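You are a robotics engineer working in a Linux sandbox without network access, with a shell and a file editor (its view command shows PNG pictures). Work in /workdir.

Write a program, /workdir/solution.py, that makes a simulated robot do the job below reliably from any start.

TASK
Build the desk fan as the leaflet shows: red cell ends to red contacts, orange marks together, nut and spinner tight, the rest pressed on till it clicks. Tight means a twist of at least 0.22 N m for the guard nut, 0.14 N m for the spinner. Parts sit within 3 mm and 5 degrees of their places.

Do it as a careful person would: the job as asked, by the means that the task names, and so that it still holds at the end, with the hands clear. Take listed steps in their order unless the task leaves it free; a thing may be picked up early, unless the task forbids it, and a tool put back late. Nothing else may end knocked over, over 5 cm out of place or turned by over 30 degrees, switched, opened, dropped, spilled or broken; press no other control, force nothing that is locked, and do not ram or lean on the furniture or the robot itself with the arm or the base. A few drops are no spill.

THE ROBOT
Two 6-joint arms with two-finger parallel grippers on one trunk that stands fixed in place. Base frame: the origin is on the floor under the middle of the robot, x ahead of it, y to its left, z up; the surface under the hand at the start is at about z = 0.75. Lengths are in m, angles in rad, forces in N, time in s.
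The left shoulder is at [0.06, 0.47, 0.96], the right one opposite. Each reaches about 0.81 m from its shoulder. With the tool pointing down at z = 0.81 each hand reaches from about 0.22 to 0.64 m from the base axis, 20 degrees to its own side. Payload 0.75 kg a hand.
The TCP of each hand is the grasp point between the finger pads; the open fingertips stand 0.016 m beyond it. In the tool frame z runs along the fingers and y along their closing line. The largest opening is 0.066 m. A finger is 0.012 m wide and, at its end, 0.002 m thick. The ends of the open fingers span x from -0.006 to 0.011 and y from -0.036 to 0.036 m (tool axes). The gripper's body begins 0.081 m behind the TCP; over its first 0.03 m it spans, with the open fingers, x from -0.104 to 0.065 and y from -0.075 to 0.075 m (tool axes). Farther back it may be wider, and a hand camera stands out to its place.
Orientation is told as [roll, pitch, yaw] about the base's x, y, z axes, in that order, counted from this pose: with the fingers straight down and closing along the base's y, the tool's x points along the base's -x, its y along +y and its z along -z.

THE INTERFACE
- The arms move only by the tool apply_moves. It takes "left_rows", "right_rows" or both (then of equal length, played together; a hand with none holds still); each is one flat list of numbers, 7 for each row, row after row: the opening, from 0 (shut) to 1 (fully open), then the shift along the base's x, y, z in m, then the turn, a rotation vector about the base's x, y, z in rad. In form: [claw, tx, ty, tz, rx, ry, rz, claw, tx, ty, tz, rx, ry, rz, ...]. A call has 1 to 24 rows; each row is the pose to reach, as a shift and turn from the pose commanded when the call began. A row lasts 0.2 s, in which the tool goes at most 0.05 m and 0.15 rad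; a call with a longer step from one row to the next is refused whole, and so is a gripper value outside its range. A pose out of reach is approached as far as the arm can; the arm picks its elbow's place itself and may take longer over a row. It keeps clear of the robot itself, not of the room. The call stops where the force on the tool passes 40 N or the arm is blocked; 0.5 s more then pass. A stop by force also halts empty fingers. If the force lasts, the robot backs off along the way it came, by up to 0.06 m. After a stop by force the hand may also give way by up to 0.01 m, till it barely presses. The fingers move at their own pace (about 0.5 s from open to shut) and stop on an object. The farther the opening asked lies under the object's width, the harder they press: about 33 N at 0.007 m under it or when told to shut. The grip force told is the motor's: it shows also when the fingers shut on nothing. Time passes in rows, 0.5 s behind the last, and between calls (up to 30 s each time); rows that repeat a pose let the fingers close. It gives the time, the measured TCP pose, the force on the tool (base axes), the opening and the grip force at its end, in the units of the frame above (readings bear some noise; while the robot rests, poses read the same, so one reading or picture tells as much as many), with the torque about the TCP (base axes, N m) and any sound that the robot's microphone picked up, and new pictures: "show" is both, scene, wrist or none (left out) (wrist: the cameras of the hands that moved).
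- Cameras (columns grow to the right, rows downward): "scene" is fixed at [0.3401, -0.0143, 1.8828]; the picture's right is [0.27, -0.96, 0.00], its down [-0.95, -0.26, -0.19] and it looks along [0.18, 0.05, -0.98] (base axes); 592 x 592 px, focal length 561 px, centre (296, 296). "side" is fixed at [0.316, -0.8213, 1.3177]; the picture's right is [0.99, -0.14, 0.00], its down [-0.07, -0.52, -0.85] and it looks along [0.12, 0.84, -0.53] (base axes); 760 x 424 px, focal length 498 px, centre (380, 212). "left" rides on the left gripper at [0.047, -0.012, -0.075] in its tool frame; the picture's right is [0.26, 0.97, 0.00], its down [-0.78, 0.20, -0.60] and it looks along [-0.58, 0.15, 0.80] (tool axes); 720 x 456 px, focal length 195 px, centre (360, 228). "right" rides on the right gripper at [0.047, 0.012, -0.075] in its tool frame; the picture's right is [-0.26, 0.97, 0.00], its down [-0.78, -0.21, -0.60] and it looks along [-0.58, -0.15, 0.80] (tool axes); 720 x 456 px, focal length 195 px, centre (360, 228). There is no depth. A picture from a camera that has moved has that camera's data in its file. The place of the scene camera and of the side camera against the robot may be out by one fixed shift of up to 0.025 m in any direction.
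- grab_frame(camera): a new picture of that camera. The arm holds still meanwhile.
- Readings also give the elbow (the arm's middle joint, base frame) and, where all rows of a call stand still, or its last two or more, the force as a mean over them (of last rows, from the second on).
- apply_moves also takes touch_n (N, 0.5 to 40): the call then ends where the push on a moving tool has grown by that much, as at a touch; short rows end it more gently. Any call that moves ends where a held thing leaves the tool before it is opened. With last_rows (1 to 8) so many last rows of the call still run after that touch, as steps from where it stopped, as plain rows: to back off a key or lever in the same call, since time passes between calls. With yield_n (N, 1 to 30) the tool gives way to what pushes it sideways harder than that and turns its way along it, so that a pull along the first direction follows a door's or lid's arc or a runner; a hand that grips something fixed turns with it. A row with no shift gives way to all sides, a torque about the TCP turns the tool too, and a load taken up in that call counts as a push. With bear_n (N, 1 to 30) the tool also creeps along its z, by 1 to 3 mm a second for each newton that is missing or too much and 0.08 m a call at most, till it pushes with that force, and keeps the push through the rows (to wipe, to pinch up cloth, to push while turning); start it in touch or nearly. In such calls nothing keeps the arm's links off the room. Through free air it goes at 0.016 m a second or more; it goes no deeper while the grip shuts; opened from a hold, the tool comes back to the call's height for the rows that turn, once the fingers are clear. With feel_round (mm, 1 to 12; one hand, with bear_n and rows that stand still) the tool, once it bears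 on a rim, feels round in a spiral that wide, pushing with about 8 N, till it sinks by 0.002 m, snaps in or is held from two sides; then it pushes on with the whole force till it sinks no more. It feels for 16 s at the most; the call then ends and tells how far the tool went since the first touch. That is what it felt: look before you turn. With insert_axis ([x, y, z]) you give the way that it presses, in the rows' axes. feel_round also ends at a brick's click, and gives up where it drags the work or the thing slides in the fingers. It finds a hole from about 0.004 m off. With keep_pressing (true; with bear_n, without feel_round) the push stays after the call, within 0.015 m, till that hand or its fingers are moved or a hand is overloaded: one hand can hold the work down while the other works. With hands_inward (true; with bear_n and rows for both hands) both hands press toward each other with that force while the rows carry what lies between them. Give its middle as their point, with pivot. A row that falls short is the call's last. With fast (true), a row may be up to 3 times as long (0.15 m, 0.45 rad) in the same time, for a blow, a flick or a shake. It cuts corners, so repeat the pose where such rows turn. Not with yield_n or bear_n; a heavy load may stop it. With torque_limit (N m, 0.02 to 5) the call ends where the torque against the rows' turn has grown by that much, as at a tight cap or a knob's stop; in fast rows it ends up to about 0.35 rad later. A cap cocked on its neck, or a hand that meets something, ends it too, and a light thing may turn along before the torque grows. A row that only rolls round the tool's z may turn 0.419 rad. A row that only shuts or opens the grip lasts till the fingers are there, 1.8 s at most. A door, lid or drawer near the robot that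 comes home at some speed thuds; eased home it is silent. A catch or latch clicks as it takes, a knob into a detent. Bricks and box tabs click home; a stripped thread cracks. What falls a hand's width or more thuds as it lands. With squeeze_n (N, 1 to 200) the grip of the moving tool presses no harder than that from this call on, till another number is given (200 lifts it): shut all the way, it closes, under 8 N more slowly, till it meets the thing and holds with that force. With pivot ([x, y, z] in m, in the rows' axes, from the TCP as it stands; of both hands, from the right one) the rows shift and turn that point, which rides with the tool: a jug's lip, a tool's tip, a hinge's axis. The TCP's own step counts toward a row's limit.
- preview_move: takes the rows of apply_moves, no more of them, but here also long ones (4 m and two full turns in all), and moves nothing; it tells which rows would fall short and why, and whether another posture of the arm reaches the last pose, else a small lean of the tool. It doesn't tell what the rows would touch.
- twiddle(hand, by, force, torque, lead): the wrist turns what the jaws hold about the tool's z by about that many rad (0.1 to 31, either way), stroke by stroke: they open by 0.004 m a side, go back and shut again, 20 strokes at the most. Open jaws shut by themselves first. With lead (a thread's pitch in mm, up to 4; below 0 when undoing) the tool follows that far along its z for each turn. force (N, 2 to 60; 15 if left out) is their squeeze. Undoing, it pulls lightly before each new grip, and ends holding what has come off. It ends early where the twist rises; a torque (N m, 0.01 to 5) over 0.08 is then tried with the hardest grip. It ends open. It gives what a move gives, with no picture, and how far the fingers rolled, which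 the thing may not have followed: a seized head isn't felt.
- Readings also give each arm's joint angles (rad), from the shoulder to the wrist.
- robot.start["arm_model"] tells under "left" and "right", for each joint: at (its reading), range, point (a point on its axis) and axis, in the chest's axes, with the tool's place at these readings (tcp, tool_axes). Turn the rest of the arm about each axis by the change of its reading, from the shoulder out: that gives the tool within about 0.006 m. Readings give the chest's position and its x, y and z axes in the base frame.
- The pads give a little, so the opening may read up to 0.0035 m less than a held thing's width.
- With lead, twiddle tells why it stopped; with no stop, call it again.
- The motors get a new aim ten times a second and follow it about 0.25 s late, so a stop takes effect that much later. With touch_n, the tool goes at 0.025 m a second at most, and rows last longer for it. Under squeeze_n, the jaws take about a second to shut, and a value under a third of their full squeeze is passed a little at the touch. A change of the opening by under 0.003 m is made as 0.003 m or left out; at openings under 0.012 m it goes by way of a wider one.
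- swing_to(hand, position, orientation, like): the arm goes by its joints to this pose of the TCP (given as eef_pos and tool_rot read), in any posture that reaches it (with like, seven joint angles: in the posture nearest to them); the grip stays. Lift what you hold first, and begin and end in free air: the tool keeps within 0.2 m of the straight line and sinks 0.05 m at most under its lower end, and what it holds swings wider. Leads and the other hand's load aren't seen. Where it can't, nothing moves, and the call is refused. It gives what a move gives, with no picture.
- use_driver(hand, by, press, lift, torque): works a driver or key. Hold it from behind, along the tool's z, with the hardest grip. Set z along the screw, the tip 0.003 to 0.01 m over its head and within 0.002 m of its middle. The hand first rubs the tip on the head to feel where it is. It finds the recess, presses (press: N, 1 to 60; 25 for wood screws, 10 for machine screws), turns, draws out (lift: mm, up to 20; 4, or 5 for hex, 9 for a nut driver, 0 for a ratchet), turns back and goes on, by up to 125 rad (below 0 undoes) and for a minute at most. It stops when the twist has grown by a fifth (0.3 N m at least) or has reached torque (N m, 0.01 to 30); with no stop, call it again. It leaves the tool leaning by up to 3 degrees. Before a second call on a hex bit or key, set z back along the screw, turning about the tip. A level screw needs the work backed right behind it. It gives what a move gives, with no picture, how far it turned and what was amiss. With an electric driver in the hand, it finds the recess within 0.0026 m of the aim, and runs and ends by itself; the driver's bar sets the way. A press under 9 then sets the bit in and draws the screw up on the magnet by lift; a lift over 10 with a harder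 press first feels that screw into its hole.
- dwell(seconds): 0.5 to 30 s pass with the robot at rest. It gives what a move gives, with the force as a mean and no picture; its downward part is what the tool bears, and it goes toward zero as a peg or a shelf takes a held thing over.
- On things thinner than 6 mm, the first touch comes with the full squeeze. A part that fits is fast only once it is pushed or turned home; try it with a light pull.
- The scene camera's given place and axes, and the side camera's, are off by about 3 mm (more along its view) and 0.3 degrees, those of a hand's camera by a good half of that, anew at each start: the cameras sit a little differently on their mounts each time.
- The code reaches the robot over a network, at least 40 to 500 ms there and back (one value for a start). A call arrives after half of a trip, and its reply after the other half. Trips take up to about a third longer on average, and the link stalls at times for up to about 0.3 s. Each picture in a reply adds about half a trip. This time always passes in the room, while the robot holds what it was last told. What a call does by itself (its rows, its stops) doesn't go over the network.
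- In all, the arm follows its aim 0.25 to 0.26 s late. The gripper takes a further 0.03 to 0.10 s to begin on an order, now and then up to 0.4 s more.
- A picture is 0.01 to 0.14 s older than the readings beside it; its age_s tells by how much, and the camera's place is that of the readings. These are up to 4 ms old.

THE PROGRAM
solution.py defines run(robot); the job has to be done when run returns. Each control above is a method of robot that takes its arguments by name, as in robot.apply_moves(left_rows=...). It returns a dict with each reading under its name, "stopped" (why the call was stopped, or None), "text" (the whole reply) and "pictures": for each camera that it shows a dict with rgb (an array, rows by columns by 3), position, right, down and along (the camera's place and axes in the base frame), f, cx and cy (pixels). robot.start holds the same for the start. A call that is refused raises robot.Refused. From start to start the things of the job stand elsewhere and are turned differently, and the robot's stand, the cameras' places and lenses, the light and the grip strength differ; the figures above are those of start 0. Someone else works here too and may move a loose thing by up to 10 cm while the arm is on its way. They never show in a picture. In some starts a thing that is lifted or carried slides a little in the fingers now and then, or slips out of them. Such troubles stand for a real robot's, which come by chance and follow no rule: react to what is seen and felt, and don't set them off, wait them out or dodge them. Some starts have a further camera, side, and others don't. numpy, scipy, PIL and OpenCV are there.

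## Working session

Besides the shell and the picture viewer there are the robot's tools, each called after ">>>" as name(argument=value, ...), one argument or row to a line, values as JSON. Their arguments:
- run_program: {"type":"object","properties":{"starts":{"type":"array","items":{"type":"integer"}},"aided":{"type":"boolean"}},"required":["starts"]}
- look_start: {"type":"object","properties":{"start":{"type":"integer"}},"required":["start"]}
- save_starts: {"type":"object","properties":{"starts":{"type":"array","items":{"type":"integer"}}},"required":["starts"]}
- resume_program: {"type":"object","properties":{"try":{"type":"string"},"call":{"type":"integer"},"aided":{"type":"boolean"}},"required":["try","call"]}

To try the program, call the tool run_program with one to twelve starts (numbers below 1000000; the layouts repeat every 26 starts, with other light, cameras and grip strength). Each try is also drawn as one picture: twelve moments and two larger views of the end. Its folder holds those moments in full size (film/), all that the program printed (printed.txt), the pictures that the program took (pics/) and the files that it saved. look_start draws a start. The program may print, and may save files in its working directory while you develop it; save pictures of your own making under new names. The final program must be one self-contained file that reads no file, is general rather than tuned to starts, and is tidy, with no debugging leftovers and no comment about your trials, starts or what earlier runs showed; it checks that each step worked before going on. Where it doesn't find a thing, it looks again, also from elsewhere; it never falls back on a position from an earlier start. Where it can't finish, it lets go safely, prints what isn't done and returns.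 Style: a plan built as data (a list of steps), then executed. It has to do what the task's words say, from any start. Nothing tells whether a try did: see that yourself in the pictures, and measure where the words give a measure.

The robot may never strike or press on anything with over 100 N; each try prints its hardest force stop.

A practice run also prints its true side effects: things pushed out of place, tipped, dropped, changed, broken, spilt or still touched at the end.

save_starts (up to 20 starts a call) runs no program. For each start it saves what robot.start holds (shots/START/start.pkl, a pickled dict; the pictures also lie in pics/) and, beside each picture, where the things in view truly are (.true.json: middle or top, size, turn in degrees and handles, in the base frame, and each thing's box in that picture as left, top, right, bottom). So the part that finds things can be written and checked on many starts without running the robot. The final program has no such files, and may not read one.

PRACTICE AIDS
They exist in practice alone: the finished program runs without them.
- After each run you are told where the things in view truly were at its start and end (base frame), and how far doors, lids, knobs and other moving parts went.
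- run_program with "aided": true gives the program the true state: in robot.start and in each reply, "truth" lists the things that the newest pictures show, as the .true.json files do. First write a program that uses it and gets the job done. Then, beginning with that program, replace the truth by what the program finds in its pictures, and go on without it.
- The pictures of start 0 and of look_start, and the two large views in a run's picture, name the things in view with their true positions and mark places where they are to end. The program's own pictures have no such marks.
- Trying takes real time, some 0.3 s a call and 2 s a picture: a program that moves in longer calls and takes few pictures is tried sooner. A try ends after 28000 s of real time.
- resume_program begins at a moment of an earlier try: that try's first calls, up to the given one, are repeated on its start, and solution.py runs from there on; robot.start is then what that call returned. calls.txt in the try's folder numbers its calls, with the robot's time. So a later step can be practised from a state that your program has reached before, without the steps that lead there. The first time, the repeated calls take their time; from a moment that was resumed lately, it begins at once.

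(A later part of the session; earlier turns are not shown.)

View /tmp/m0.png

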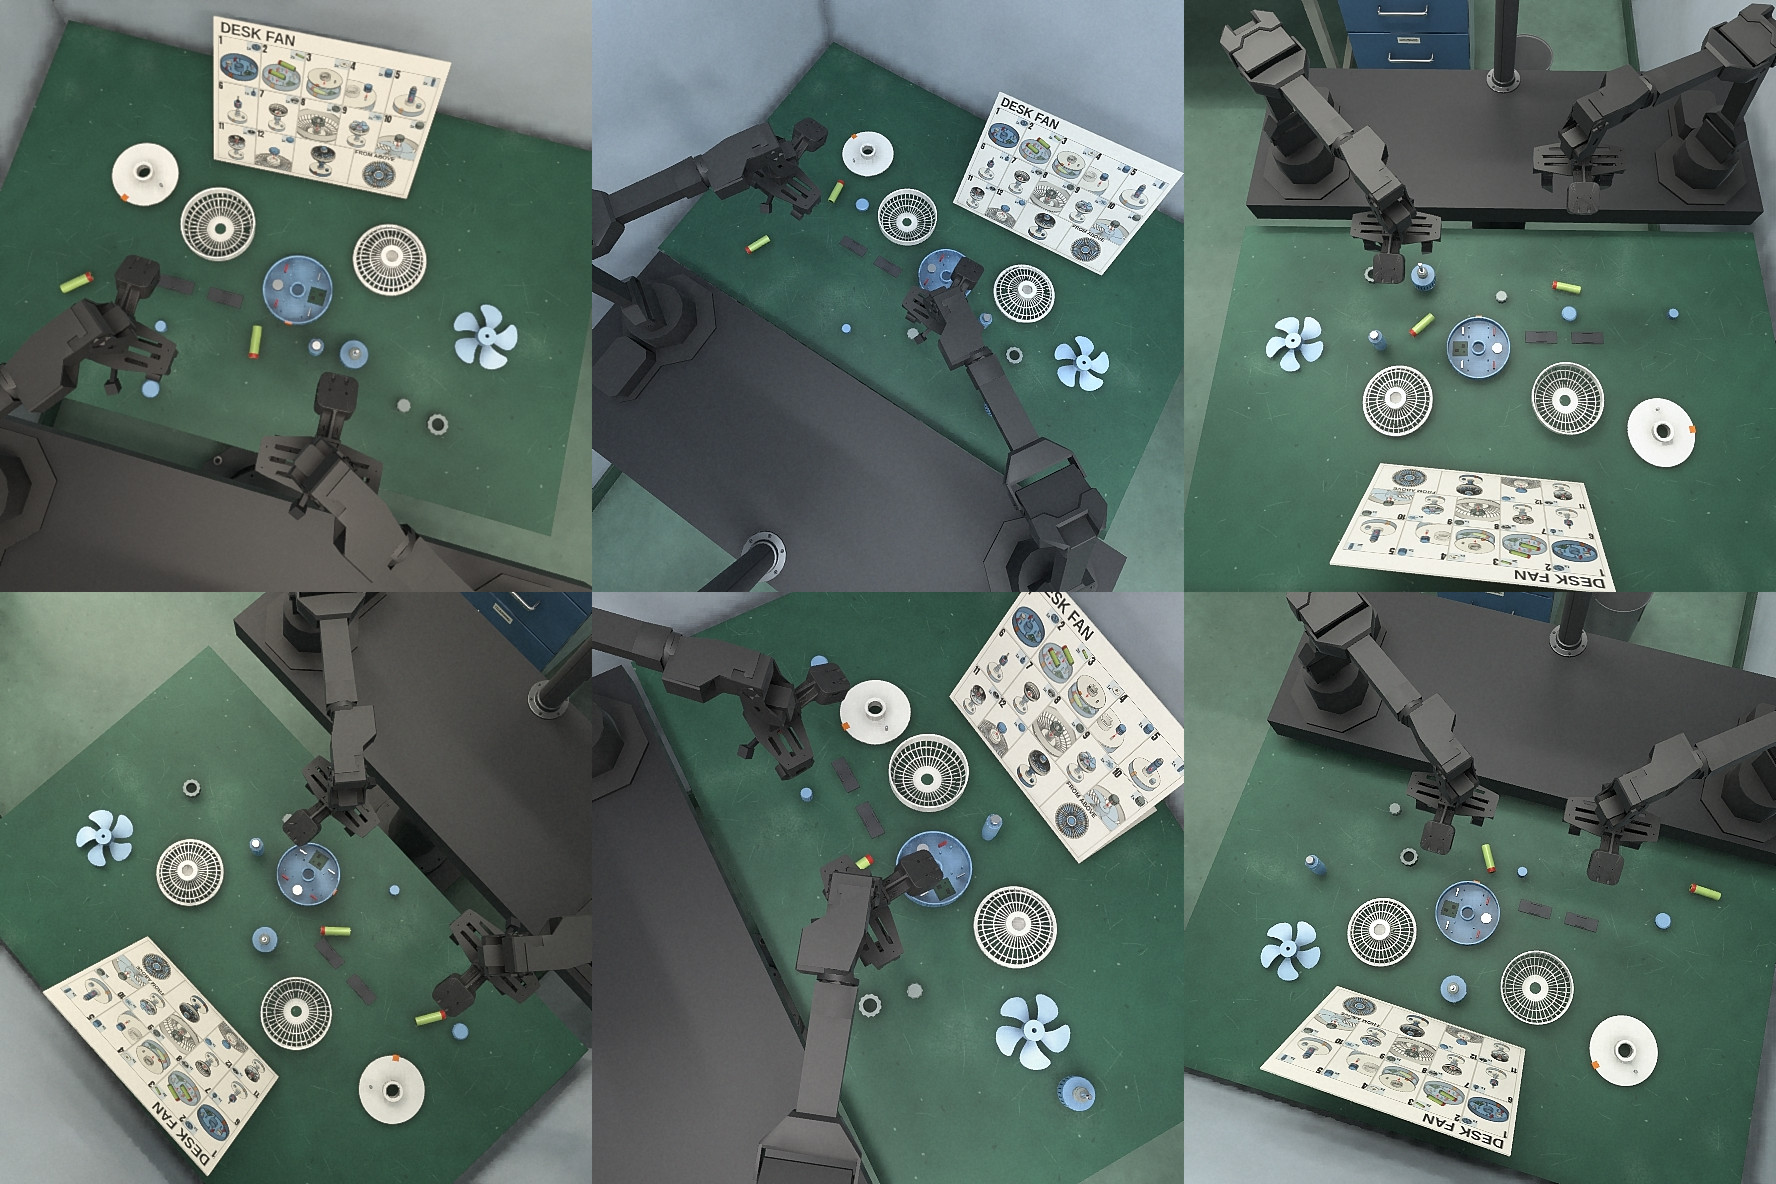

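View /tmp/m6.png

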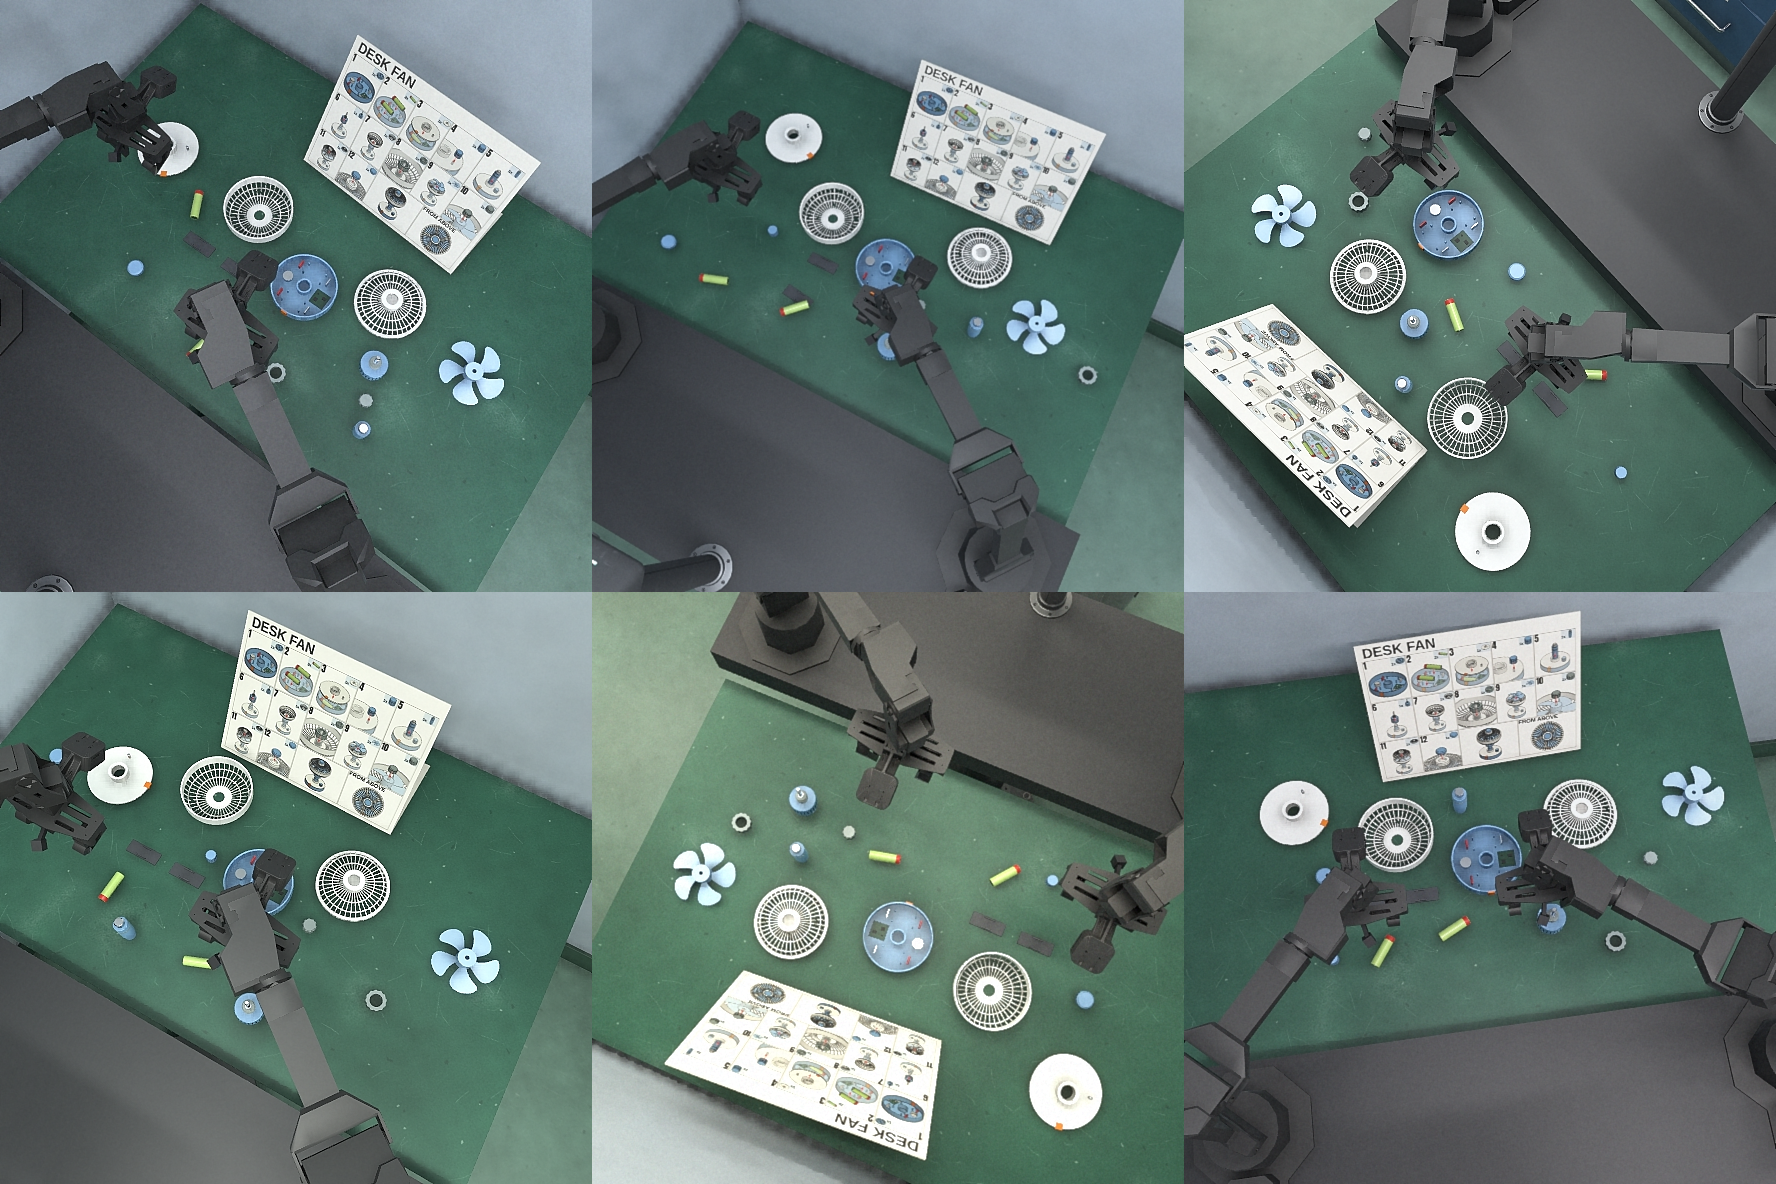

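```bash
cd /workdir; mkdir -p dev; cat > dev/truth.py <<'E'
import json,glob,pickle,numpy as np
def things(i):
    out=[]
    for c in ['scene','side','left','right']:
        try: t=json.load(open(f'/workdir/shots/{i}/pics/000_{c}.true.json'))['things']
        except FileNotFoundError: continue
        for a in t:
            if not any(b['name']==a['name'] and b.get('centre')==a.get('centre') for b in out): out.append(a)
    return out
E
python3 -c "
import sys; sys.path.insert(0,'dev')
from truth import *
from collections import defaultdict
D=defaultdict(list)
for i in range(28):
    for a in things(i): D[a['name']].append((i,a))
for n,l in D.items():
    print(n, set(tuple(a['size']) for i,a in l), set(a['tilt'] for i,a in l), set(tuple(sorted(a.keys())) for i,a in l), set(tuple(a['foot_top_z']) for i,a in l))
    print('  ',' '.join(f\"{i}:({a['centre'][0]:.2f},{a['centre'][1]:.2f},{a['yaw']:.0f})\" for i,a in l))
for i in range(0,40,3):
    s=pickle.load(open(f'shots/{i}/start.pkl','rb'))
    print(i,s['chest position'],s['arm_model']['left']['point'][1],s['arm_model']['right']['point'][1],[(c,p['f'],p['rgb'].shape[:2]) for c,p in s['pictures'].items()],s['pictures']['scene']['position'],s['pictures'].get('side',{}).get('position'))
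"
```

```text
desk fan base {(0.14, 0.143, 0.026)} {0} {('box', 'centre', 'foot_top_z', 'name', 'size', 'tilt', 'yaw')} {(0.75, 0.776)}
   0:(0.56,0.05,-90) 1:(0.51,0.00,-90) 2:(0.49,-0.05,-90) 3:(0.43,-0.07,-167) 4:(0.52,-0.00,-90) 5:(0.46,-0.05,-90) 6:(0.51,0.00,-90) 7:(0.51,0.00,-90) 8:(0.34,-0.20,89) 9:(0.51,0.00,-90) 10:(0.56,-0.02,-86) 11:(0.51,0.00,-90) 12:(0.51,0.01,-89) 13:(0.48,-0.05,-91) 14:(0.44,-0.04,180) 15:(0.56,-0.05,-88) 16:(0.54,-0.05,-92) 17:(0.53,0.05,-92) 18:(0.53,-0.05,-91) 19:(0.34,0.05,-71) 20:(0.51,-0.05,-90) 21:(0.53,0.00,-88) 22:(0.58,-0.04,-92) 23:(0.49,-0.06,-93) 24:(0.46,-0.05,-90) 25:(0.52,0.05,-89) 26:(0.56,0.05,-90) 27:(0.51,0.00,-90)
deep guard {(0.15, 0.15, 0.044)} {0} {('box', 'centre', 'foot_top_z', 'name', 'size', 'tilt', 'yaw')} {(0.75, 0.794)}
   0:(0.65,0.24,-178) 1:(0.59,0.17,-90) 2:(0.60,0.14,-56) 3:(0.65,0.13,76) 4:(0.60,0.16,-89) 5:(0.58,0.13,-82) 6:(0.60,0.18,-92) 7:(0.57,0.18,-92) 8:(0.56,0.12,-92) 9:(0.65,0.18,-88) 10:(0.59,0.19,13) 11:(0.59,0.17,-89) 12:(0.64,0.21,76) 13:(0.54,0.17,-89) 14:(0.55,0.12,-88) 15:(0.63,0.12,-93) 16:(0.58,0.13,-97) 17:(0.60,0.22,-89) 18:(0.64,0.12,-90) 19:(0.62,0.26,-92) 20:(0.63,0.13,-99) 21:(0.58,0.19,-100) 22:(0.66,0.19,85) 23:(0.59,0.12,-90) 24:(0.55,0.12,-90) 25:(0.58,0.21,-90) 26:(0.65,0.24,-178) 27:(0.59,0.17,-90)
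propeller {(0.13, 0.127, 0.023)} {0} {('box', 'centre', 'foot_top_z', 'name', 'size', 'tilt', 'yaw')} {(0.75, 0.773)}
   0:(0.57,-0.34,130) 1:(0.50,-0.38,-137) 2:(0.49,-0.47,-160) 3:(0.71,-0.44,16) 4:(0.53,-0.34,90) 5:(0.64,-0.40,75) 6:(0.57,-0.38,41) 7:(0.55,-0.36,-169) 8:(0.57,-0.43,-83) 9:(0.57,-0.43,117) 10:(0.60,-0.44,174) 11:(0.60,-0.44,172) 12:(0.68,-0.41,104) 13:(0.71,-0.33,-98) 14:(0.53,-0.46,-82) 15:(0.70,-0.42,137) 16:(0.64,-0.44,20) 17:(0.74,-0.35,-139) 18:(0.68,-0.38,2) 19:(0.76,-0.30,-134) 20:(0.61,-0.51,-50) 21:(0.63,-0.40,103) 22:(0.74,-0.38,2) 23:(0.63,-0.50,-129) 24:(0.64,-0.41,97) 25:(0.67,-0.35,-30) 26:(0.57,-0.34,130) 27:(0.50,-0.38,-137)
battery cell {(0.065, 0.018, 0.018)} {0, 8, 5, 6} {('centre', 'foot_top_z', 'name', 'size', 'tilt', 'yaw'), ('box', 'centre', 'foot_top_z', 'name', 'size', 'tilt', 'yaw')} {(0.75, 0.768), (0.75, 0.774), (0.749, 0.776)}
   0:(0.44,0.10,8) 0:(0.46,0.49,132) 1:(0.33,0.45,-22) 1:(0.57,0.37,-172) 2:(0.44,-0.18,135) 2:(0.34,0.15,78) 3:(0.44,0.34,-28) 3:(0.47,0.06,136) 4:(0.40,0.07,-172) 4:(0.37,0.41,137) 5:(0.33,-0.04,-151) 5:(0.27,0.44,87) 6:(0.53,0.31,-151) 6:(0.29,0.10,-7) 7:(0.33,0.14,-45) 7:(0.31,0.34,-71) 8:(0.32,0.21,-44) 8:(0.45,-0.05,69) 9:(0.32,0.02,111) 9:(0.37,0.26,-1) 10:(0.36,0.14,-38) 10:(0.42,-0.11,-77) 11:(0.36,0.23,145) 11:(0.39,0.08,117) 12:(0.40,-0.19,-111) 12:(0.43,0.30,-40) 13:(0.29,0.13,15) 13:(0.29,0.05,-28) 14:(0.32,0.11,-9) 14:(0.43,0.30,62) 15:(0.32,0.27,-34) 15:(0.57,0.45,179) 16:(0.45,0.12,30) 16:(0.37,-0.01,-158) 17:(0.32,0.25,179) 17:(0.41,0.15,87) 18:(0.55,0.30,100) 18:(0.41,0.07,-13) 19:(0.66,0.11,140) 19:(0.38,0.30,-175) 20:(0.32,-0.16,138) 20:(0.31,0.28,138) 21:(0.31,0.14,105) 21:(0.37,-0.02,124) 22:(0.41,0.02,-140) 22:(0.29,0.17,-162) 23:(0.50,0.34,-24) 23:(0.30,0.15,70) 24:(0.29,0.07,-170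) 24:(0.33,-0.13,-40) 25:(0.32,0.22,-15) 25:(0.43,0.43,-32) 26:(0.44,0.10,8) 26:(0.46,0.49,132) 27:(0.33,0.45,-22) 27:(0.57,0.37,-172)
base lid {(0.14, 0.143, 0.026)} {0} {('box', 'centre', 'foot_top_z', 'name', 'size', 'tilt', 'yaw')} {(0.75, 0.776)}
   0:(0.72,0.43,-112) 1:(0.71,0.36,158) 2:(0.67,0.34,-175) 3:(0.61,0.39,-51) 4:(0.57,0.34,-89) 5:(0.65,0.34,42) 6:(0.60,0.45,-58) 7:(0.72,0.37,-22) 8:(0.66,0.30,11) 9:(0.59,0.39,7) 10:(0.71,0.40,99) 11:(0.67,0.38,-28) 12:(0.71,0.40,-90) 13:(0.59,0.40,131) 14:(0.63,0.34,-6) 15:(0.63,0.29,-84) 16:(0.70,0.32,-177) 17:(0.59,0.43,65) 18:(0.70,0.32,-126) 19:(0.52,0.52,-16) 20:(0.54,0.35,-12) 21:(0.73,0.40,-10) 22:(0.67,0.40,-88) 23:(0.74,0.32,-34) 24:(0.55,0.36,19) 25:(0.59,0.39,-80) 26:(0.72,0.43,-112) 27:(0.71,0.36,158)
speed wheel {(0.022, 0.022, 0.018)} {0} {('centre', 'foot_top_z', 'name', 'size', 'tilt', 'yaw'), ('box', 'centre', 'foot_top_z', 'name', 'size', 'tilt', 'yaw')} {(0.75, 0.768)}
   0:(0.42,0.30,41) 1:(0.27,0.14,-81) 2:(0.41,0.39,-95) 3:(0.31,0.08,-171) 4:(0.38,0.24,35) 5:(0.34,0.04,128) 6:(0.36,0.18,170) 7:(0.48,0.28,-92) 8:(0.41,0.39,-45) 9:(0.52,0.12,155) 10:(0.33,0.23,-125) 11:(0.36,0.32,-52) 12:(0.37,0.44,13) 13:(0.35,0.36,37) 14:(0.39,0.37,-155) 15:(0.44,0.07,159) 16:(0.29,0.09,-79) 17:(0.38,-0.03,-78) 18:(0.40,0.14,-54) 19:(0.30,0.39,133) 20:(0.33,0.18,-160) 21:(0.35,0.24,23) 22:(0.41,0.11,83) 23:(0.39,0.22,16) 24:(0.29,0.34,29) 25:(0.51,0.53,129) 26:(0.42,0.30,41) 27:(0.27,0.14,-81)
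column {(0.028, 0.028, 0.086)} {0} {('centre', 'foot_top_z', 'name', 'size', 'tilt', 'yaw'), ('box', 'centre', 'foot_top_z', 'name', 'size', 'tilt', 'yaw')} {(0.75, 0.836)}
   0:(0.46,-0.01,161) 1:(0.46,-0.13,-145) 2:(0.49,-0.27,24) 3:(0.48,-0.19,-166) 4:(0.65,0.01,-94) 5:(0.46,-0.40,-108) 6:(0.34,-0.26,-77) 7:(0.47,-0.24,119) 8:(0.61,-0.01,146) 9:(0.30,0.17,81) 10:(0.48,-0.27,156) 11:(0.64,0.04,-108) 12:(0.33,-0.04,-26) 13:(0.38,-0.21,-60) 14:(0.60,0.00,101) 15:(0.39,-0.45,-35) 16:(0.41,-0.21,-69) 17:(0.45,-0.14,-83) 18:(0.49,-0.21,-106) 19:(0.44,-0.19,177) 20:(0.45,-0.29,-130) 21:(0.39,-0.18,69) 22:(0.73,-0.12,50) 23:(0.33,-0.01,87) 24:(0.42,-0.42,-81) 25:(0.36,0.04,80) 26:(0.46,-0.01,161) 27:(0.46,-0.13,-145)
motor pod {(0.054, 0.054, 0.101)} {0} {('box', 'centre', 'foot_top_z', 'name', 'size', 'tilt', 'yaw')} {(0.75, 0.851)}
   0:(0.47,-0.09,-134) 1:(0.31,-0.26,-8) 2:(0.33,-0.18,52) 3:(0.60,-0.03,-157) 4:(0.54,-0.46,-118) 5:(0.63,-0.03,19) 6:(0.46,-0.21,-89) 7:(0.35,-0.10,-129) 8:(0.52,-0.08,74) 9:(0.29,-0.11,-124) 10:(0.38,-0.31,58) 11:(0.37,-0.11,139) 12:(0.38,0.12,81) 13:(0.33,-0.04,-18) 14:(0.29,-0.07,-27) 15:(0.44,-0.03,26) 16:(0.38,-0.10,142) 17:(0.39,-0.23,-52) 18:(0.52,-0.40,67) 19:(0.61,-0.16,113) 20:(0.69,-0.34,-101) 21:(0.29,-0.37,-65) 22:(0.42,-0.20,-151) 23:(0.38,-0.47,172) 24:(0.38,-0.24,15) 25:(0.35,0.15,107) 26:(0.47,-0.09,-134) 27:(0.31,-0.26,-8)
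guard nut {(0.04, 0.04, 0.016)} {0} {('box', 'centre', 'foot_top_z', 'name', 'size', 'tilt', 'yaw')} {(0.75, 0.766)}
   0:(0.38,-0.28,36) 1:(0.43,-0.24,-151) 2:(0.32,-0.30,127) 3:(0.49,-0.40,-42) 4:(0.30,-0.17,-154) 5:(0.38,-0.21,179) 6:(0.34,-0.06,120) 7:(0.50,-0.51,138) 8:(0.44,-0.35,-52) 9:(0.42,-0.31,-28) 10:(0.47,-0.41,32) 11:(0.32,-0.23,-167) 12:(0.46,-0.19,-106) 13:(0.36,-0.36,-45) 14:(0.57,-0.10,57) 15:(0.40,-0.16,-84) 16:(0.50,-0.40,158) 17:(0.42,-0.41,41) 18:(0.35,-0.36,-163) 19:(0.52,-0.25,-169) 20:(0.30,-0.37,-145) 21:(0.50,-0.27,-172) 22:(0.54,-0.43,-46) 23:(0.36,-0.14,92) 24:(0.48,-0.33,93) 25:(0.38,-0.17,-151) 26:(0.38,-0.28,36) 27:(0.43,-0.24,-151)
spinner {(0.028, 0.028, 0.016)} {0} {('box', 'centre', 'foot_top_z', 'name', 'size', 'tilt', 'yaw')} {(0.75, 0.766)}
   0:(0.40,-0.21,-51) 1:(0.35,-0.01,-160) 2:(0.37,-0.00,158) 3:(0.38,-0.19,-146) 4:(0.39,-0.18,161) 5:(0.28,-0.28,33) 6:(0.40,-0.24,161) 7:(0.47,-0.11,-13) 8:(0.34,-0.46,-143) 9:(0.49,-0.13,1) 10:(0.40,-0.20,46) 11:(0.47,-0.33,106) 12:(0.47,-0.35,-40) 13:(0.55,-0.42,-178) 14:(0.37,-0.18,-54) 15:(0.41,-0.25,-119) 16:(0.33,-0.34,-157) 17:(0.59,-0.40,42) 18:(0.58,-0.49,22) 19:(0.32,-0.10,-19) 20:(0.43,-0.40,-125) 21:(0.43,-0.39,180) 22:(0.43,-0.48,-63) 23:(0.45,-0.24,-142) 24:(0.47,-0.52,168) 25:(0.42,-0.31,174) 26:(0.40,-0.21,-51) 27:(0.35,-0.01,-160)
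domed guard {(0.15, 0.15, 0.042)} {0} {('box', 'centre', 'foot_top_z', 'name', 'size', 'tilt', 'yaw')} {(0.75, 0.792)}
   0:(0.68,-0.12,-88) 1:(0.58,-0.18,-104) 2:(0.61,-0.22,-92) 3:(0.62,-0.25,105) 4:(0.60,-0.17,-92) 5:(0.56,-0.22,-85) 6:(0.59,-0.17,-90) 7:(0.64,-0.18,-89) 8:(0.52,-0.22,-93) 9:(0.60,-0.17,-94) 10:(0.62,-0.23,178) 11:(0.59,-0.20,-102) 12:(0.61,-0.17,-101) 13:(0.52,-0.22,-94) 14:(0.55,-0.24,-92) 15:(0.62,-0.23,-83) 16:(0.57,-0.22,-95) 17:(0.59,-0.14,-101) 18:(0.65,-0.21,-90) 19:(0.56,-0.02,-6) 20:(0.60,-0.21,-90) 21:(0.62,-0.17,-87) 22:(0.56,-0.23,180) 23:(0.58,-0.28,83) 24:(0.60,-0.23,-85) 25:(0.63,-0.15,-100) 26:(0.68,-0.12,-88) 27:(0.58,-0.18,-104)
hub cap {(0.034, 0.034, 0.018)} {0} {('box', 'centre', 'foot_top_z', 'name', 'size', 'tilt', 'yaw')} {(0.75, 0.768)}
   0:(0.30,0.28,-157) 1:(0.57,0.29,-153) 2:(0.41,0.15,-16) 3:(0.42,0.40,63) 4:(0.52,0.48,-180) 5:(0.36,0.36,-79) 6:(0.34,0.32,82) 7:(0.34,0.49,-35) 8:(0.29,-0.03,-97) 9:(0.56,0.53,149) 10:(0.53,0.37,-88) 11:(0.53,0.33,-171) 12:(0.31,0.29,-130) 13:(0.33,0.22,-5) 14:(0.49,0.43,-157) 15:(0.41,0.29,-25) 16:(0.46,0.29,-123) 17:(0.33,0.42,11) 18:(0.55,0.39,-103) 19:(0.48,0.12,171) 20:(0.41,0.27,156) 21:(0.50,0.35,-59) 22:(0.49,0.44,135) 23:(0.36,0.38,102) 24:(0.48,0.23,143) 25:(0.40,0.34,-53) 26:(0.30,0.28,-157) 27:(0.57,0.29,-153)
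cell rest {(0.072, 0.028, 0.008)} {0} {('centre', 'foot_top_z', 'name', 'size', 'tilt', 'yaw'), ('box', 'centre', 'foot_top_z', 'name', 'size', 'tilt', 'yaw')} {(0.75, 0.758)}
   0:(0.51,0.19,-90) 0:(0.51,0.29,-90) 1:(0.46,0.14,-90) 1:(0.46,0.24,-90) 2:(0.46,0.09,-90) 2:(0.46,0.20,-90) 3:(0.51,0.09,-90) 3:(0.51,0.20,-90) 4:(0.46,0.24,-90) 4:(0.46,0.14,-90) 5:(0.41,0.20,-90) 5:(0.41,0.09,-90) 6:(0.46,0.24,-90) 6:(0.46,0.14,-90) 7:(0.36,0.15,-98) 7:(0.46,0.14,-90) 8:(0.41,0.09,-90) 8:(0.41,0.20,-90) 9:(0.46,0.24,-90) 9:(0.46,0.14,-90) 10:(0.46,0.24,-90) 10:(0.46,0.14,-90) 11:(0.46,0.24,-90) 11:(0.46,0.14,-90) 12:(0.45,0.26,-112) 12:(0.46,0.14,-90) 13:(0.41,0.09,-90) 13:(0.41,0.20,-90) 14:(0.41,0.09,-90) 14:(0.41,0.20,-90) 15:(0.51,0.09,-90) 15:(0.51,0.20,-90) 16:(0.46,0.09,-90) 16:(0.46,0.20,-90) 17:(0.46,0.19,-90) 17:(0.46,0.29,-90) 18:(0.51,0.20,-90) 18:(0.51,0.09,-90) 19:(0.46,0.24,-90) 19:(0.46,0.34,-90) 20:(0.46,0.09,-90) 20:(0.46,0.20,-90) 21:(0.46,0.24,-90) 21:(0.46,0.14,-90) 22:(0.51,0.20,-90) 22:(0.51,0.09,-90) 23:(0.46,0.09,-90) 23:(0.46,0.20,-90) 24:(0.41,0.20,-90) 24:(0.41,0.09,-90) 25:(0.46,0.29,-90) 25:(0.46,0.19,-90) 26:(0.51,0.19,-90) 26:(0.51,0.29,-90) 27:(0.46,0.24,-90) 27:(0.46,0.14,-90)
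desk fan leaflet {(0.42, 0.193, 0.265)} {0} {('box', 'centre', 'foot_top_z', 'name', 'size', 'tilt', 'yaw')} {(0.75, 1.015)}
   8:(0.77,-0.09,-84) 14:(0.78,-0.02,-85)
0 [0.0001, 0.0002, 0.9601] [0.06, 0.47, 0.0] [0.06, -0.47, 0.0] [('scene', 560.9, (592, 592)), ('right', 195.3, (456, 720)), ('left', 195.3, (456, 720)), ('side', 498.3, (424, 760))] [ 0.3401 -0.0143  1.8828] [ 0.316  -0.8213  1.3177]
3 [0.0001, 0.0001, 0.96] [0.06, 0.47, 0.0] [0.06, -0.47, 0.0] [('scene', 556.3, (592, 592)), ('right', 195.3, (456, 720)), ('left', 195.3, (456, 720)), ('side', 582.5, (424, 760))] [0.5687 0.0358 1.9907] [ 0.0676 -0.9973  1.146 ]
6 [0.0002, 0.0, 0.9601] [0.06, 0.47, 0.0] [0.06, -0.47, 0.0] [('scene', 561.2, (592, 592)), ('right', 195.3, (456, 720)), ('left', 195.3, (456, 720)), ('side', 523.4, (424, 760))] [ 0.1975 -0.2056  1.8836] [ 0.6758 -0.9182  1.1095]
9 [0.0, -0.0001, 0.96] [0.06, 0.47, 0.0] [0.06, -0.47, 0.0] [('scene', 603.5, (592, 592)), ('right', 195.3, (456, 720)), ('left', 195.3, (456, 720)), ('side', 582.5, (424, 760))] [ 0.1737 -0.2501  1.9034] [ 0.037  -0.8822  1.2767]
12 [-0.0001, 0.0, 0.9599] [0.06, 0.47, 0.0] [0.06, -0.47, 0.0] [('scene', 451.3, (592, 592)), ('right', 195.3, (456, 720)), ('left', 195.3, (456, 720)), ('side', 582.5, (424, 760))] [ 0.2291 -0.1291  1.9132] [ 0.1756 -0.9582  1.1472]
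15 [-0.0001, -0.0, 0.96] [0.06, 0.47, 0.0] [0.06, -0.47, 0.0] [('scene', 490.5, (592, 592)), ('right', 195.3, (456, 720)), ('left', 195.3, (456, 720)), ('side', 582.5, (424, 760))] [ 0.2014 -0.29    1.9237] [ 0.2222 -1.0198  1.2038]
18 [-0.0, 0.0002, 0.9599] [0.06, 0.47, 0.0] [0.06, -0.47, 0.0] [('scene', 557.3, (592, 592)), ('right', 195.3, (456, 720)), ('left', 195.3, (456, 720)), ('side', 582.5, (424, 760))] [ 0.2609 -0.0151  1.8631] [-0.0159 -0.8254  1.2111]
21 [0.0001, 0.0001, 0.96] [0.06, 0.47, 0.0] [0.06, -0.47, 0.0] [('scene', 545.8, (592, 592)), ('right', 195.3, (456, 720)), ('left', 195.3, (456, 720)), ('side', 582.5, (424, 760))] [ 0.229  -0.1582  1.8937] [ 0.2151 -0.9155  1.2481]
24 [0.0001, 0.0001, 0.9599] [0.06, 0.47, 0.0] [0.06, -0.47, 0.0] [('scene', 640.9, (592, 592)), ('right', 195.3, (456, 720)), ('left', 195.3, (456, 720)), ('side', 582.5, (424, 760))] [ 0.0329 -0.4517  2.1695] [-0.1504 -1.1803  1.4265]
27 [0.0, -0.0001, 0.9599] [0.06, 0.47, 0.0] [0.06, -0.47, 0.0] [('scene', 475.2, (592, 592)), ('right', 195.3, (456, 720)), ('left', 195.3, (456, 720)), ('side', 582.5, (424, 760))] [ 0.1968 -0.088   1.8822] [ 0.0577 -0.8543  1.251 ]
30 [0.0001, 0.0, 0.96] [0.06, 0.47, 0.0] [0.06, -0.47, 0.0] [('scene', 748.9, (592, 592)), ('right', 195.3, (456, 720)), ('left', 195.3, (456, 720)), ('side', 582.5, (424, 760))] [-0.0294  0.2446  2.1408] [ 0.0679 -1.184   1.3706]
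33 [0.0001, 0.0, 0.96] [0.06, 0.47, 0.0] [0.06, -0.47, 0.0] [('scene', 519.5, (592, 592)), ('right', 195.3, (456, 720)), ('left', 195.3, (456, 720)), ('side', 582.5, (424, 760))] [0.6341 0.1022 1.8987] [ 0.1221 -1.24    1.3638]
36 [-0.0001, -0.0, 0.9599] [0.06, 0.47, 0.0] [0.06, -0.47, 0.0] [('scene', 550.2, (592, 592)), ('right', 195.3, (456, 720)), ('left', 195.3, (456, 720)), ('side', 555.9, (424, 760))] [ 0.2866 -0.2862  1.8797] [ 0.281  -0.944   1.2613]
39 [-0.0001, 0.0001, 0.9599] [0.06, 0.47, 0.0] [0.06, -0.47, 0.0] [('scene', 770.4, (592, 592)), ('right', 195.3, (456, 720)), ('left', 195.3, (456, 720)), ('side', 582.5, (424, 760))] [-0.1152 -0.0491  2.1904] [ 0.225  -0.9397  1.1734]
```

>>> look_start(
  start=4,
)

```text
time_s: 0.0
left_eef_pos: [0.3597, 0.2121, 1.0047]
left_tool_rot: [0.012, 0.01, -0.002]
left_force: [0.0, -0.4, 0.0]
left_ft_torque: [0.01, 0.03, -0.01]
left_gripper_width: 0.066
left_finger_force: 0.0
left_joint angles: [0.71, 0.143, 0.0, 1.574, -0.002, 1.44, 0.709]
left_elbow: [0.137, 0.404, 1.248]
right_eef_pos: [0.3431, -0.0813, 1.0006]
right_tool_rot: [-0.014, 0.009, 0.003]
right_force: [-0.3, 0.4, -0.3]
right_ft_torque: [0.03, 0.0, 0.02]
right_gripper_width: 0.066
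right_finger_force: 0.1
right_joint angles: [0.942, 0.45, 0.0, 1.133, 0.0, 1.576, 0.937]
right_elbow: [0.168, -0.3212, 1.204]
chest position: [-0.0, -0.0001, 0.9599]
chest axes: [[1.0, 0.0, 0.0], [0.0, 1.0, 0.0], [0.0, 0.0, 1.0]]
pictures: runs/003_start4/pics/000_scene.png, runs/003_start4/pics/000_right.png, runs/003_start4/pics/000_left.png, runs/003_start4/pics/000_side.png
```

```bash
cd /workdir; python3 -c "
from PIL import Image
im=Image.open('shots/4/pics/000_scene.png').crop((340,0,592,280)).resize((252*4,280*4),Image.LANCZOS).rotate(50,expand=False)
im2=Image.open('shots/0/pics/000_scene.png').crop((205,10,460,205)).resize((255*6,195*6),Image.LANCZOS)
im2.save('/tmp/a.png')
"; ls runs; python3 -c "import matplotlib; print(matplotlib.__version__)"; python3 -c "import torch"; python3 -c "import numba"; python3 -c "import sklearn";python3 -c "import mujoco"; which gcc g++ cc; python3 --version; lscpu | head -20
```

```text
003_start4
Python 3.13.15Traceback (most recent call last):
  File "<string>", line 1, in <module>
    import matplotlib; print(matplotlib.__version__)
    ^^^^^^^^^^^^^^^^^
ModuleNotFoundError: No module named 'matplotlib'
Traceback (most recent call last):
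  File "<string>", line 1, in <module>
    import torch
ModuleNotFoundError: No module named 'torch'
Traceback (most recent call last):
  File "<string>", line 1, in <module>
    import numba
ModuleNotFoundError: No module named 'numba'
Traceback (most recent call last):
  File "<string>", line 1, in <module>
    import sklearn
ModuleNotFoundError: No module named 'sklearn'
which: no gcc in (/usr/local/sbin:/usr/local/bin:/usr/sbin:/usr/bin:/sbin:/bin)
which: no g++ in (/usr/local/sbin:/usr/local/bin:/usr/sbin:/usr/bin:/sbin:/bin)
which: no cc in (/usr/local/sbin:/usr/local/bin:/usr/sbin:/usr/bin:/sbin:/bin)
bash: lscpu: command not found
```

View /tmp/a.png

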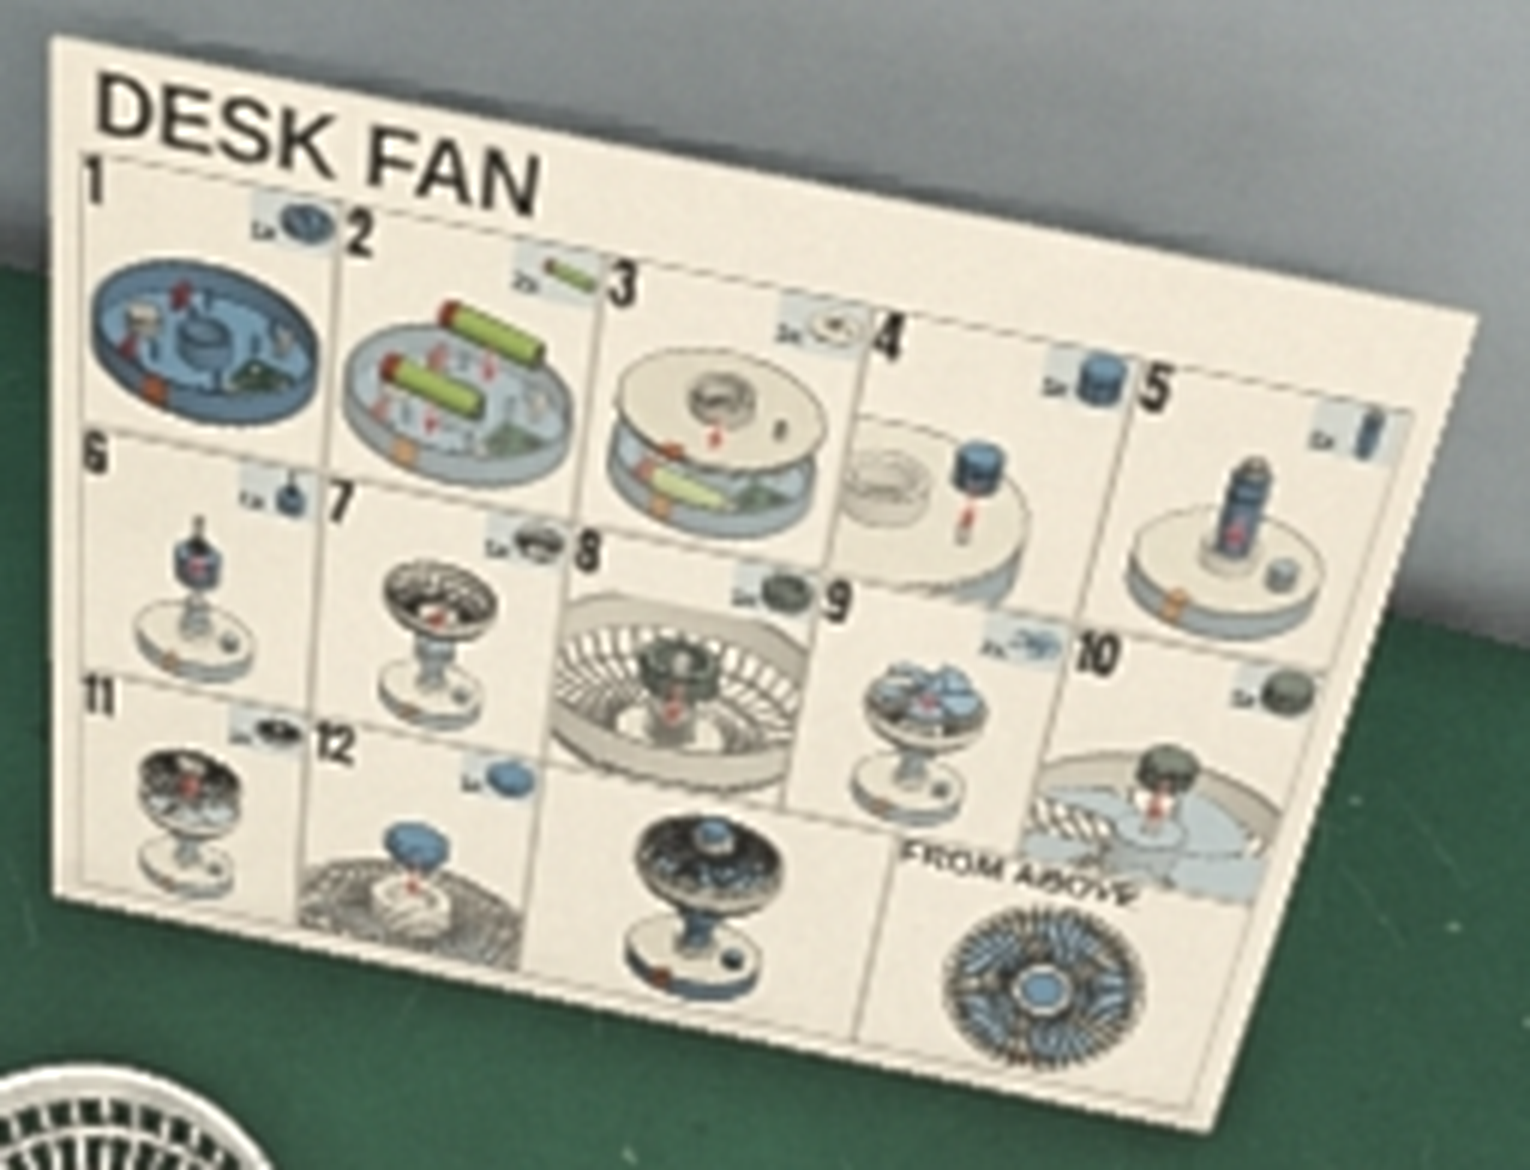

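```bash
cd /workdir; cat > dev/x0.py <<'E'
import numpy as np, pickle, time, os
from scipy.spatial.transform import Rotation as Rot
DOWN = np.diag([-1.0, 1.0, -1.0])
def rv(v): return Rot.from_rotvec(v).as_matrix()
def logr(R): return Rot.from_matrix(R).as_rotvec()
def Rz(a): return rv([0,0,a])
def Ry(a): return rv([0,a,0])
def Rx(a): return rv([a,0,0])
SH={'left':np.array([0.06,0.47,0.96]),'right':np.array([0.06,-0.47,0.96])}
class X:
    def __init__(s, robot):
        s.robot=robot; s.r=robot.start; s.log=[('start',{},robot.start)]
        s.claw={h:(1.0 if s.r[h+'_finger_force']<2 else 0.0) for h in SH}
        s.truth={}
        s.note(robot.start)
    def note(s,r):
        s.r=dict(s.r); s.r.update(r)
        if r.get('truth'): s.tl=r['truth']
    def call(s,name,**k):
        t=time.time()
        r=getattr(s.robot,name)(**k); s.log.append((name,k,r)); s.note(r); s.dt=time.time()-t
        return r
    def pose(s,h):
        return np.array(s.r[h+'_eef_pos']), Rot.from_euler('xyz',s.r[h+'_tool_rot']).as_matrix()@DOWN
    def rel(s,h,d,w=(0,0,0),claw=None,step=0.045,hold=0,**k):
        if claw is not None: s.claw[h]=claw
        d=np.array(d,float); w=np.array(w,float)
        n=int(max(1,np.ceil(np.linalg.norm(d)/step),np.ceil(np.linalg.norm(w)/0.14)))
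        if n+hold>24:
            s.rel(h,d/2,w/2,step=step); return s.rel(h,d/2,w/2,step=step,hold=hold,**k)
        rows=[]
        for i in list(range(1,n+1))+[n]*hold: rows+=[s.claw[h],*(d*i/n),*(w*i/n)]
        return s.call('apply_moves',**{h+'_rows':[float(v) for v in rows]},**k)
    def go(s,h,p,R,it=1,**k):
        for i in range(it):
            p0,R0=s.pose(h)
            r=s.rel(h,np.array(p)-p0,logr(R@R0.T),**k)
            p0,R0=s.pose(h)
            print('go',h,np.round(p,3),'err',np.round((p0-p)*1e3,1),np.round(np.degrees(logr(R0@R.T)),1),r['stopped'],r[h+'_force'],r['time_s'],round(s.dt,1))
        return r
    def pic(s,c,tag=''):
        r=s.call('grab_frame',camera=c); s.log[-1][1]['tag']=tag
        return r['pictures'][c]
    def save(s):
        pickle.dump(s.log,open('log.pkl','wb'))
def aim(h,p,tilt=0,roll=0):
    d=np.array(p[:2])-SH[h][:2]
    return Rz(np.arctan2(d[1],d[0]))@Ry(-tilt)@Rz(roll)@DOWN
def run(robot):
    x=X(robot)
    try: main(x)
    finally: x.save()
E
cat > dev/e1.py <<'E'
def main(x):
    print(os.getcwd(), os.cpu_count(), [a for a in dir(x.robot) if not a.startswith('_')])
    print(x.robot.start.get('truth'))
    h='right'
    b=np.array([0.34,-0.20,0.75])
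    r=x.go(h,b+[0,0,0.15],aim(h,b),it=2); print(r['text'], r.keys())
    x.pic(h,'base_hi'); print(x.log[-1][2]['text'], x.log[-1][2].keys(), x.dt)
    x.go(h,b+[0,0,0.06],aim(h,b),it=3); x.pic(h,'base_lo')
    x.go(h,b+[0,0,0.06],aim(h,b,0,1.57),it=2); x.pic(h,'base_lo')
    x.go(h,b+[0,0,0.06],aim(h,b,0,0)); 
    x.go(h,b+[0,0,0.06],aim(h,b,0,-1.57),it=2); x.pic(h,'base_lo')
    for n,p,z in [('nut',(0.44,-0.35),0.045),('spinner',(0.34,-0.46),0.045),('prop',(0.57,-0.43),0.055),('dome',(0.52,-0.22),0.075)]:
        p=np.array([*p,0.75])
        x.rel(h,[0,0,0.06])
        x.go(h,p+[0,0,0.13],aim(h,p)); x.pic(h,n)
        x.go(h,p+[0,0,z],aim(h,p),it=2); x.pic(h,n)
    x.rel(h,[0,0,0.1])
    p=np.array([0.49,-0.11,0.75+0.14]); x.go(h,p,aim(h,p,0.3),it=2); x.pic(h,'pod')
    p=np.array([0.465,-0.125,0.75+0.08]); x.go(h,p,aim(h,p,0.7),it=2); x.pic(h,'pod')
    x.rel(h,[0,0,0.12])
    p=np.array([0.3,-0.45,1.05]); x.go(h,p,aim(h,p))
    h='left'
    for n,p,z,t in [('cell',(0.32,0.21),0.045,0),('wheel',(0.41,0.39),0.045,0),('lid',(0.66,0.30),0.06,0.3),('deep',(0.56,0.12),0.08,0.3),('cap',(0.29,-0.03),0.045,0)]:
        p=np.array([*p,0.75])
        x.rel(h,[0,0,0.06])
        x.go(h,p+[0,0,0.14],aim(h,p,t)); x.pic(h,n)
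        x.go(h,p+[0,0,z],aim(h,p,t),it=2); x.pic(h,n)
    x.rel(h,[0,0,0.12])
    p=np.array([0.585,0.015,0.75+0.115]); x.go(h,p+[0,0,0.04],aim(h,p,0.8));x.go(h,p,aim(h,p,0.8),it=2); x.pic(h,'column')
    x.rel(h,[-0.03,0.03,0.08])
    p=np.array([0.3,0.45,1.05]); x.go(h,p,aim(h,p))
    x.pic('scene')
E
cat dev/x0.py dev/e1.py > solution.py
```

```text
(no output)
```

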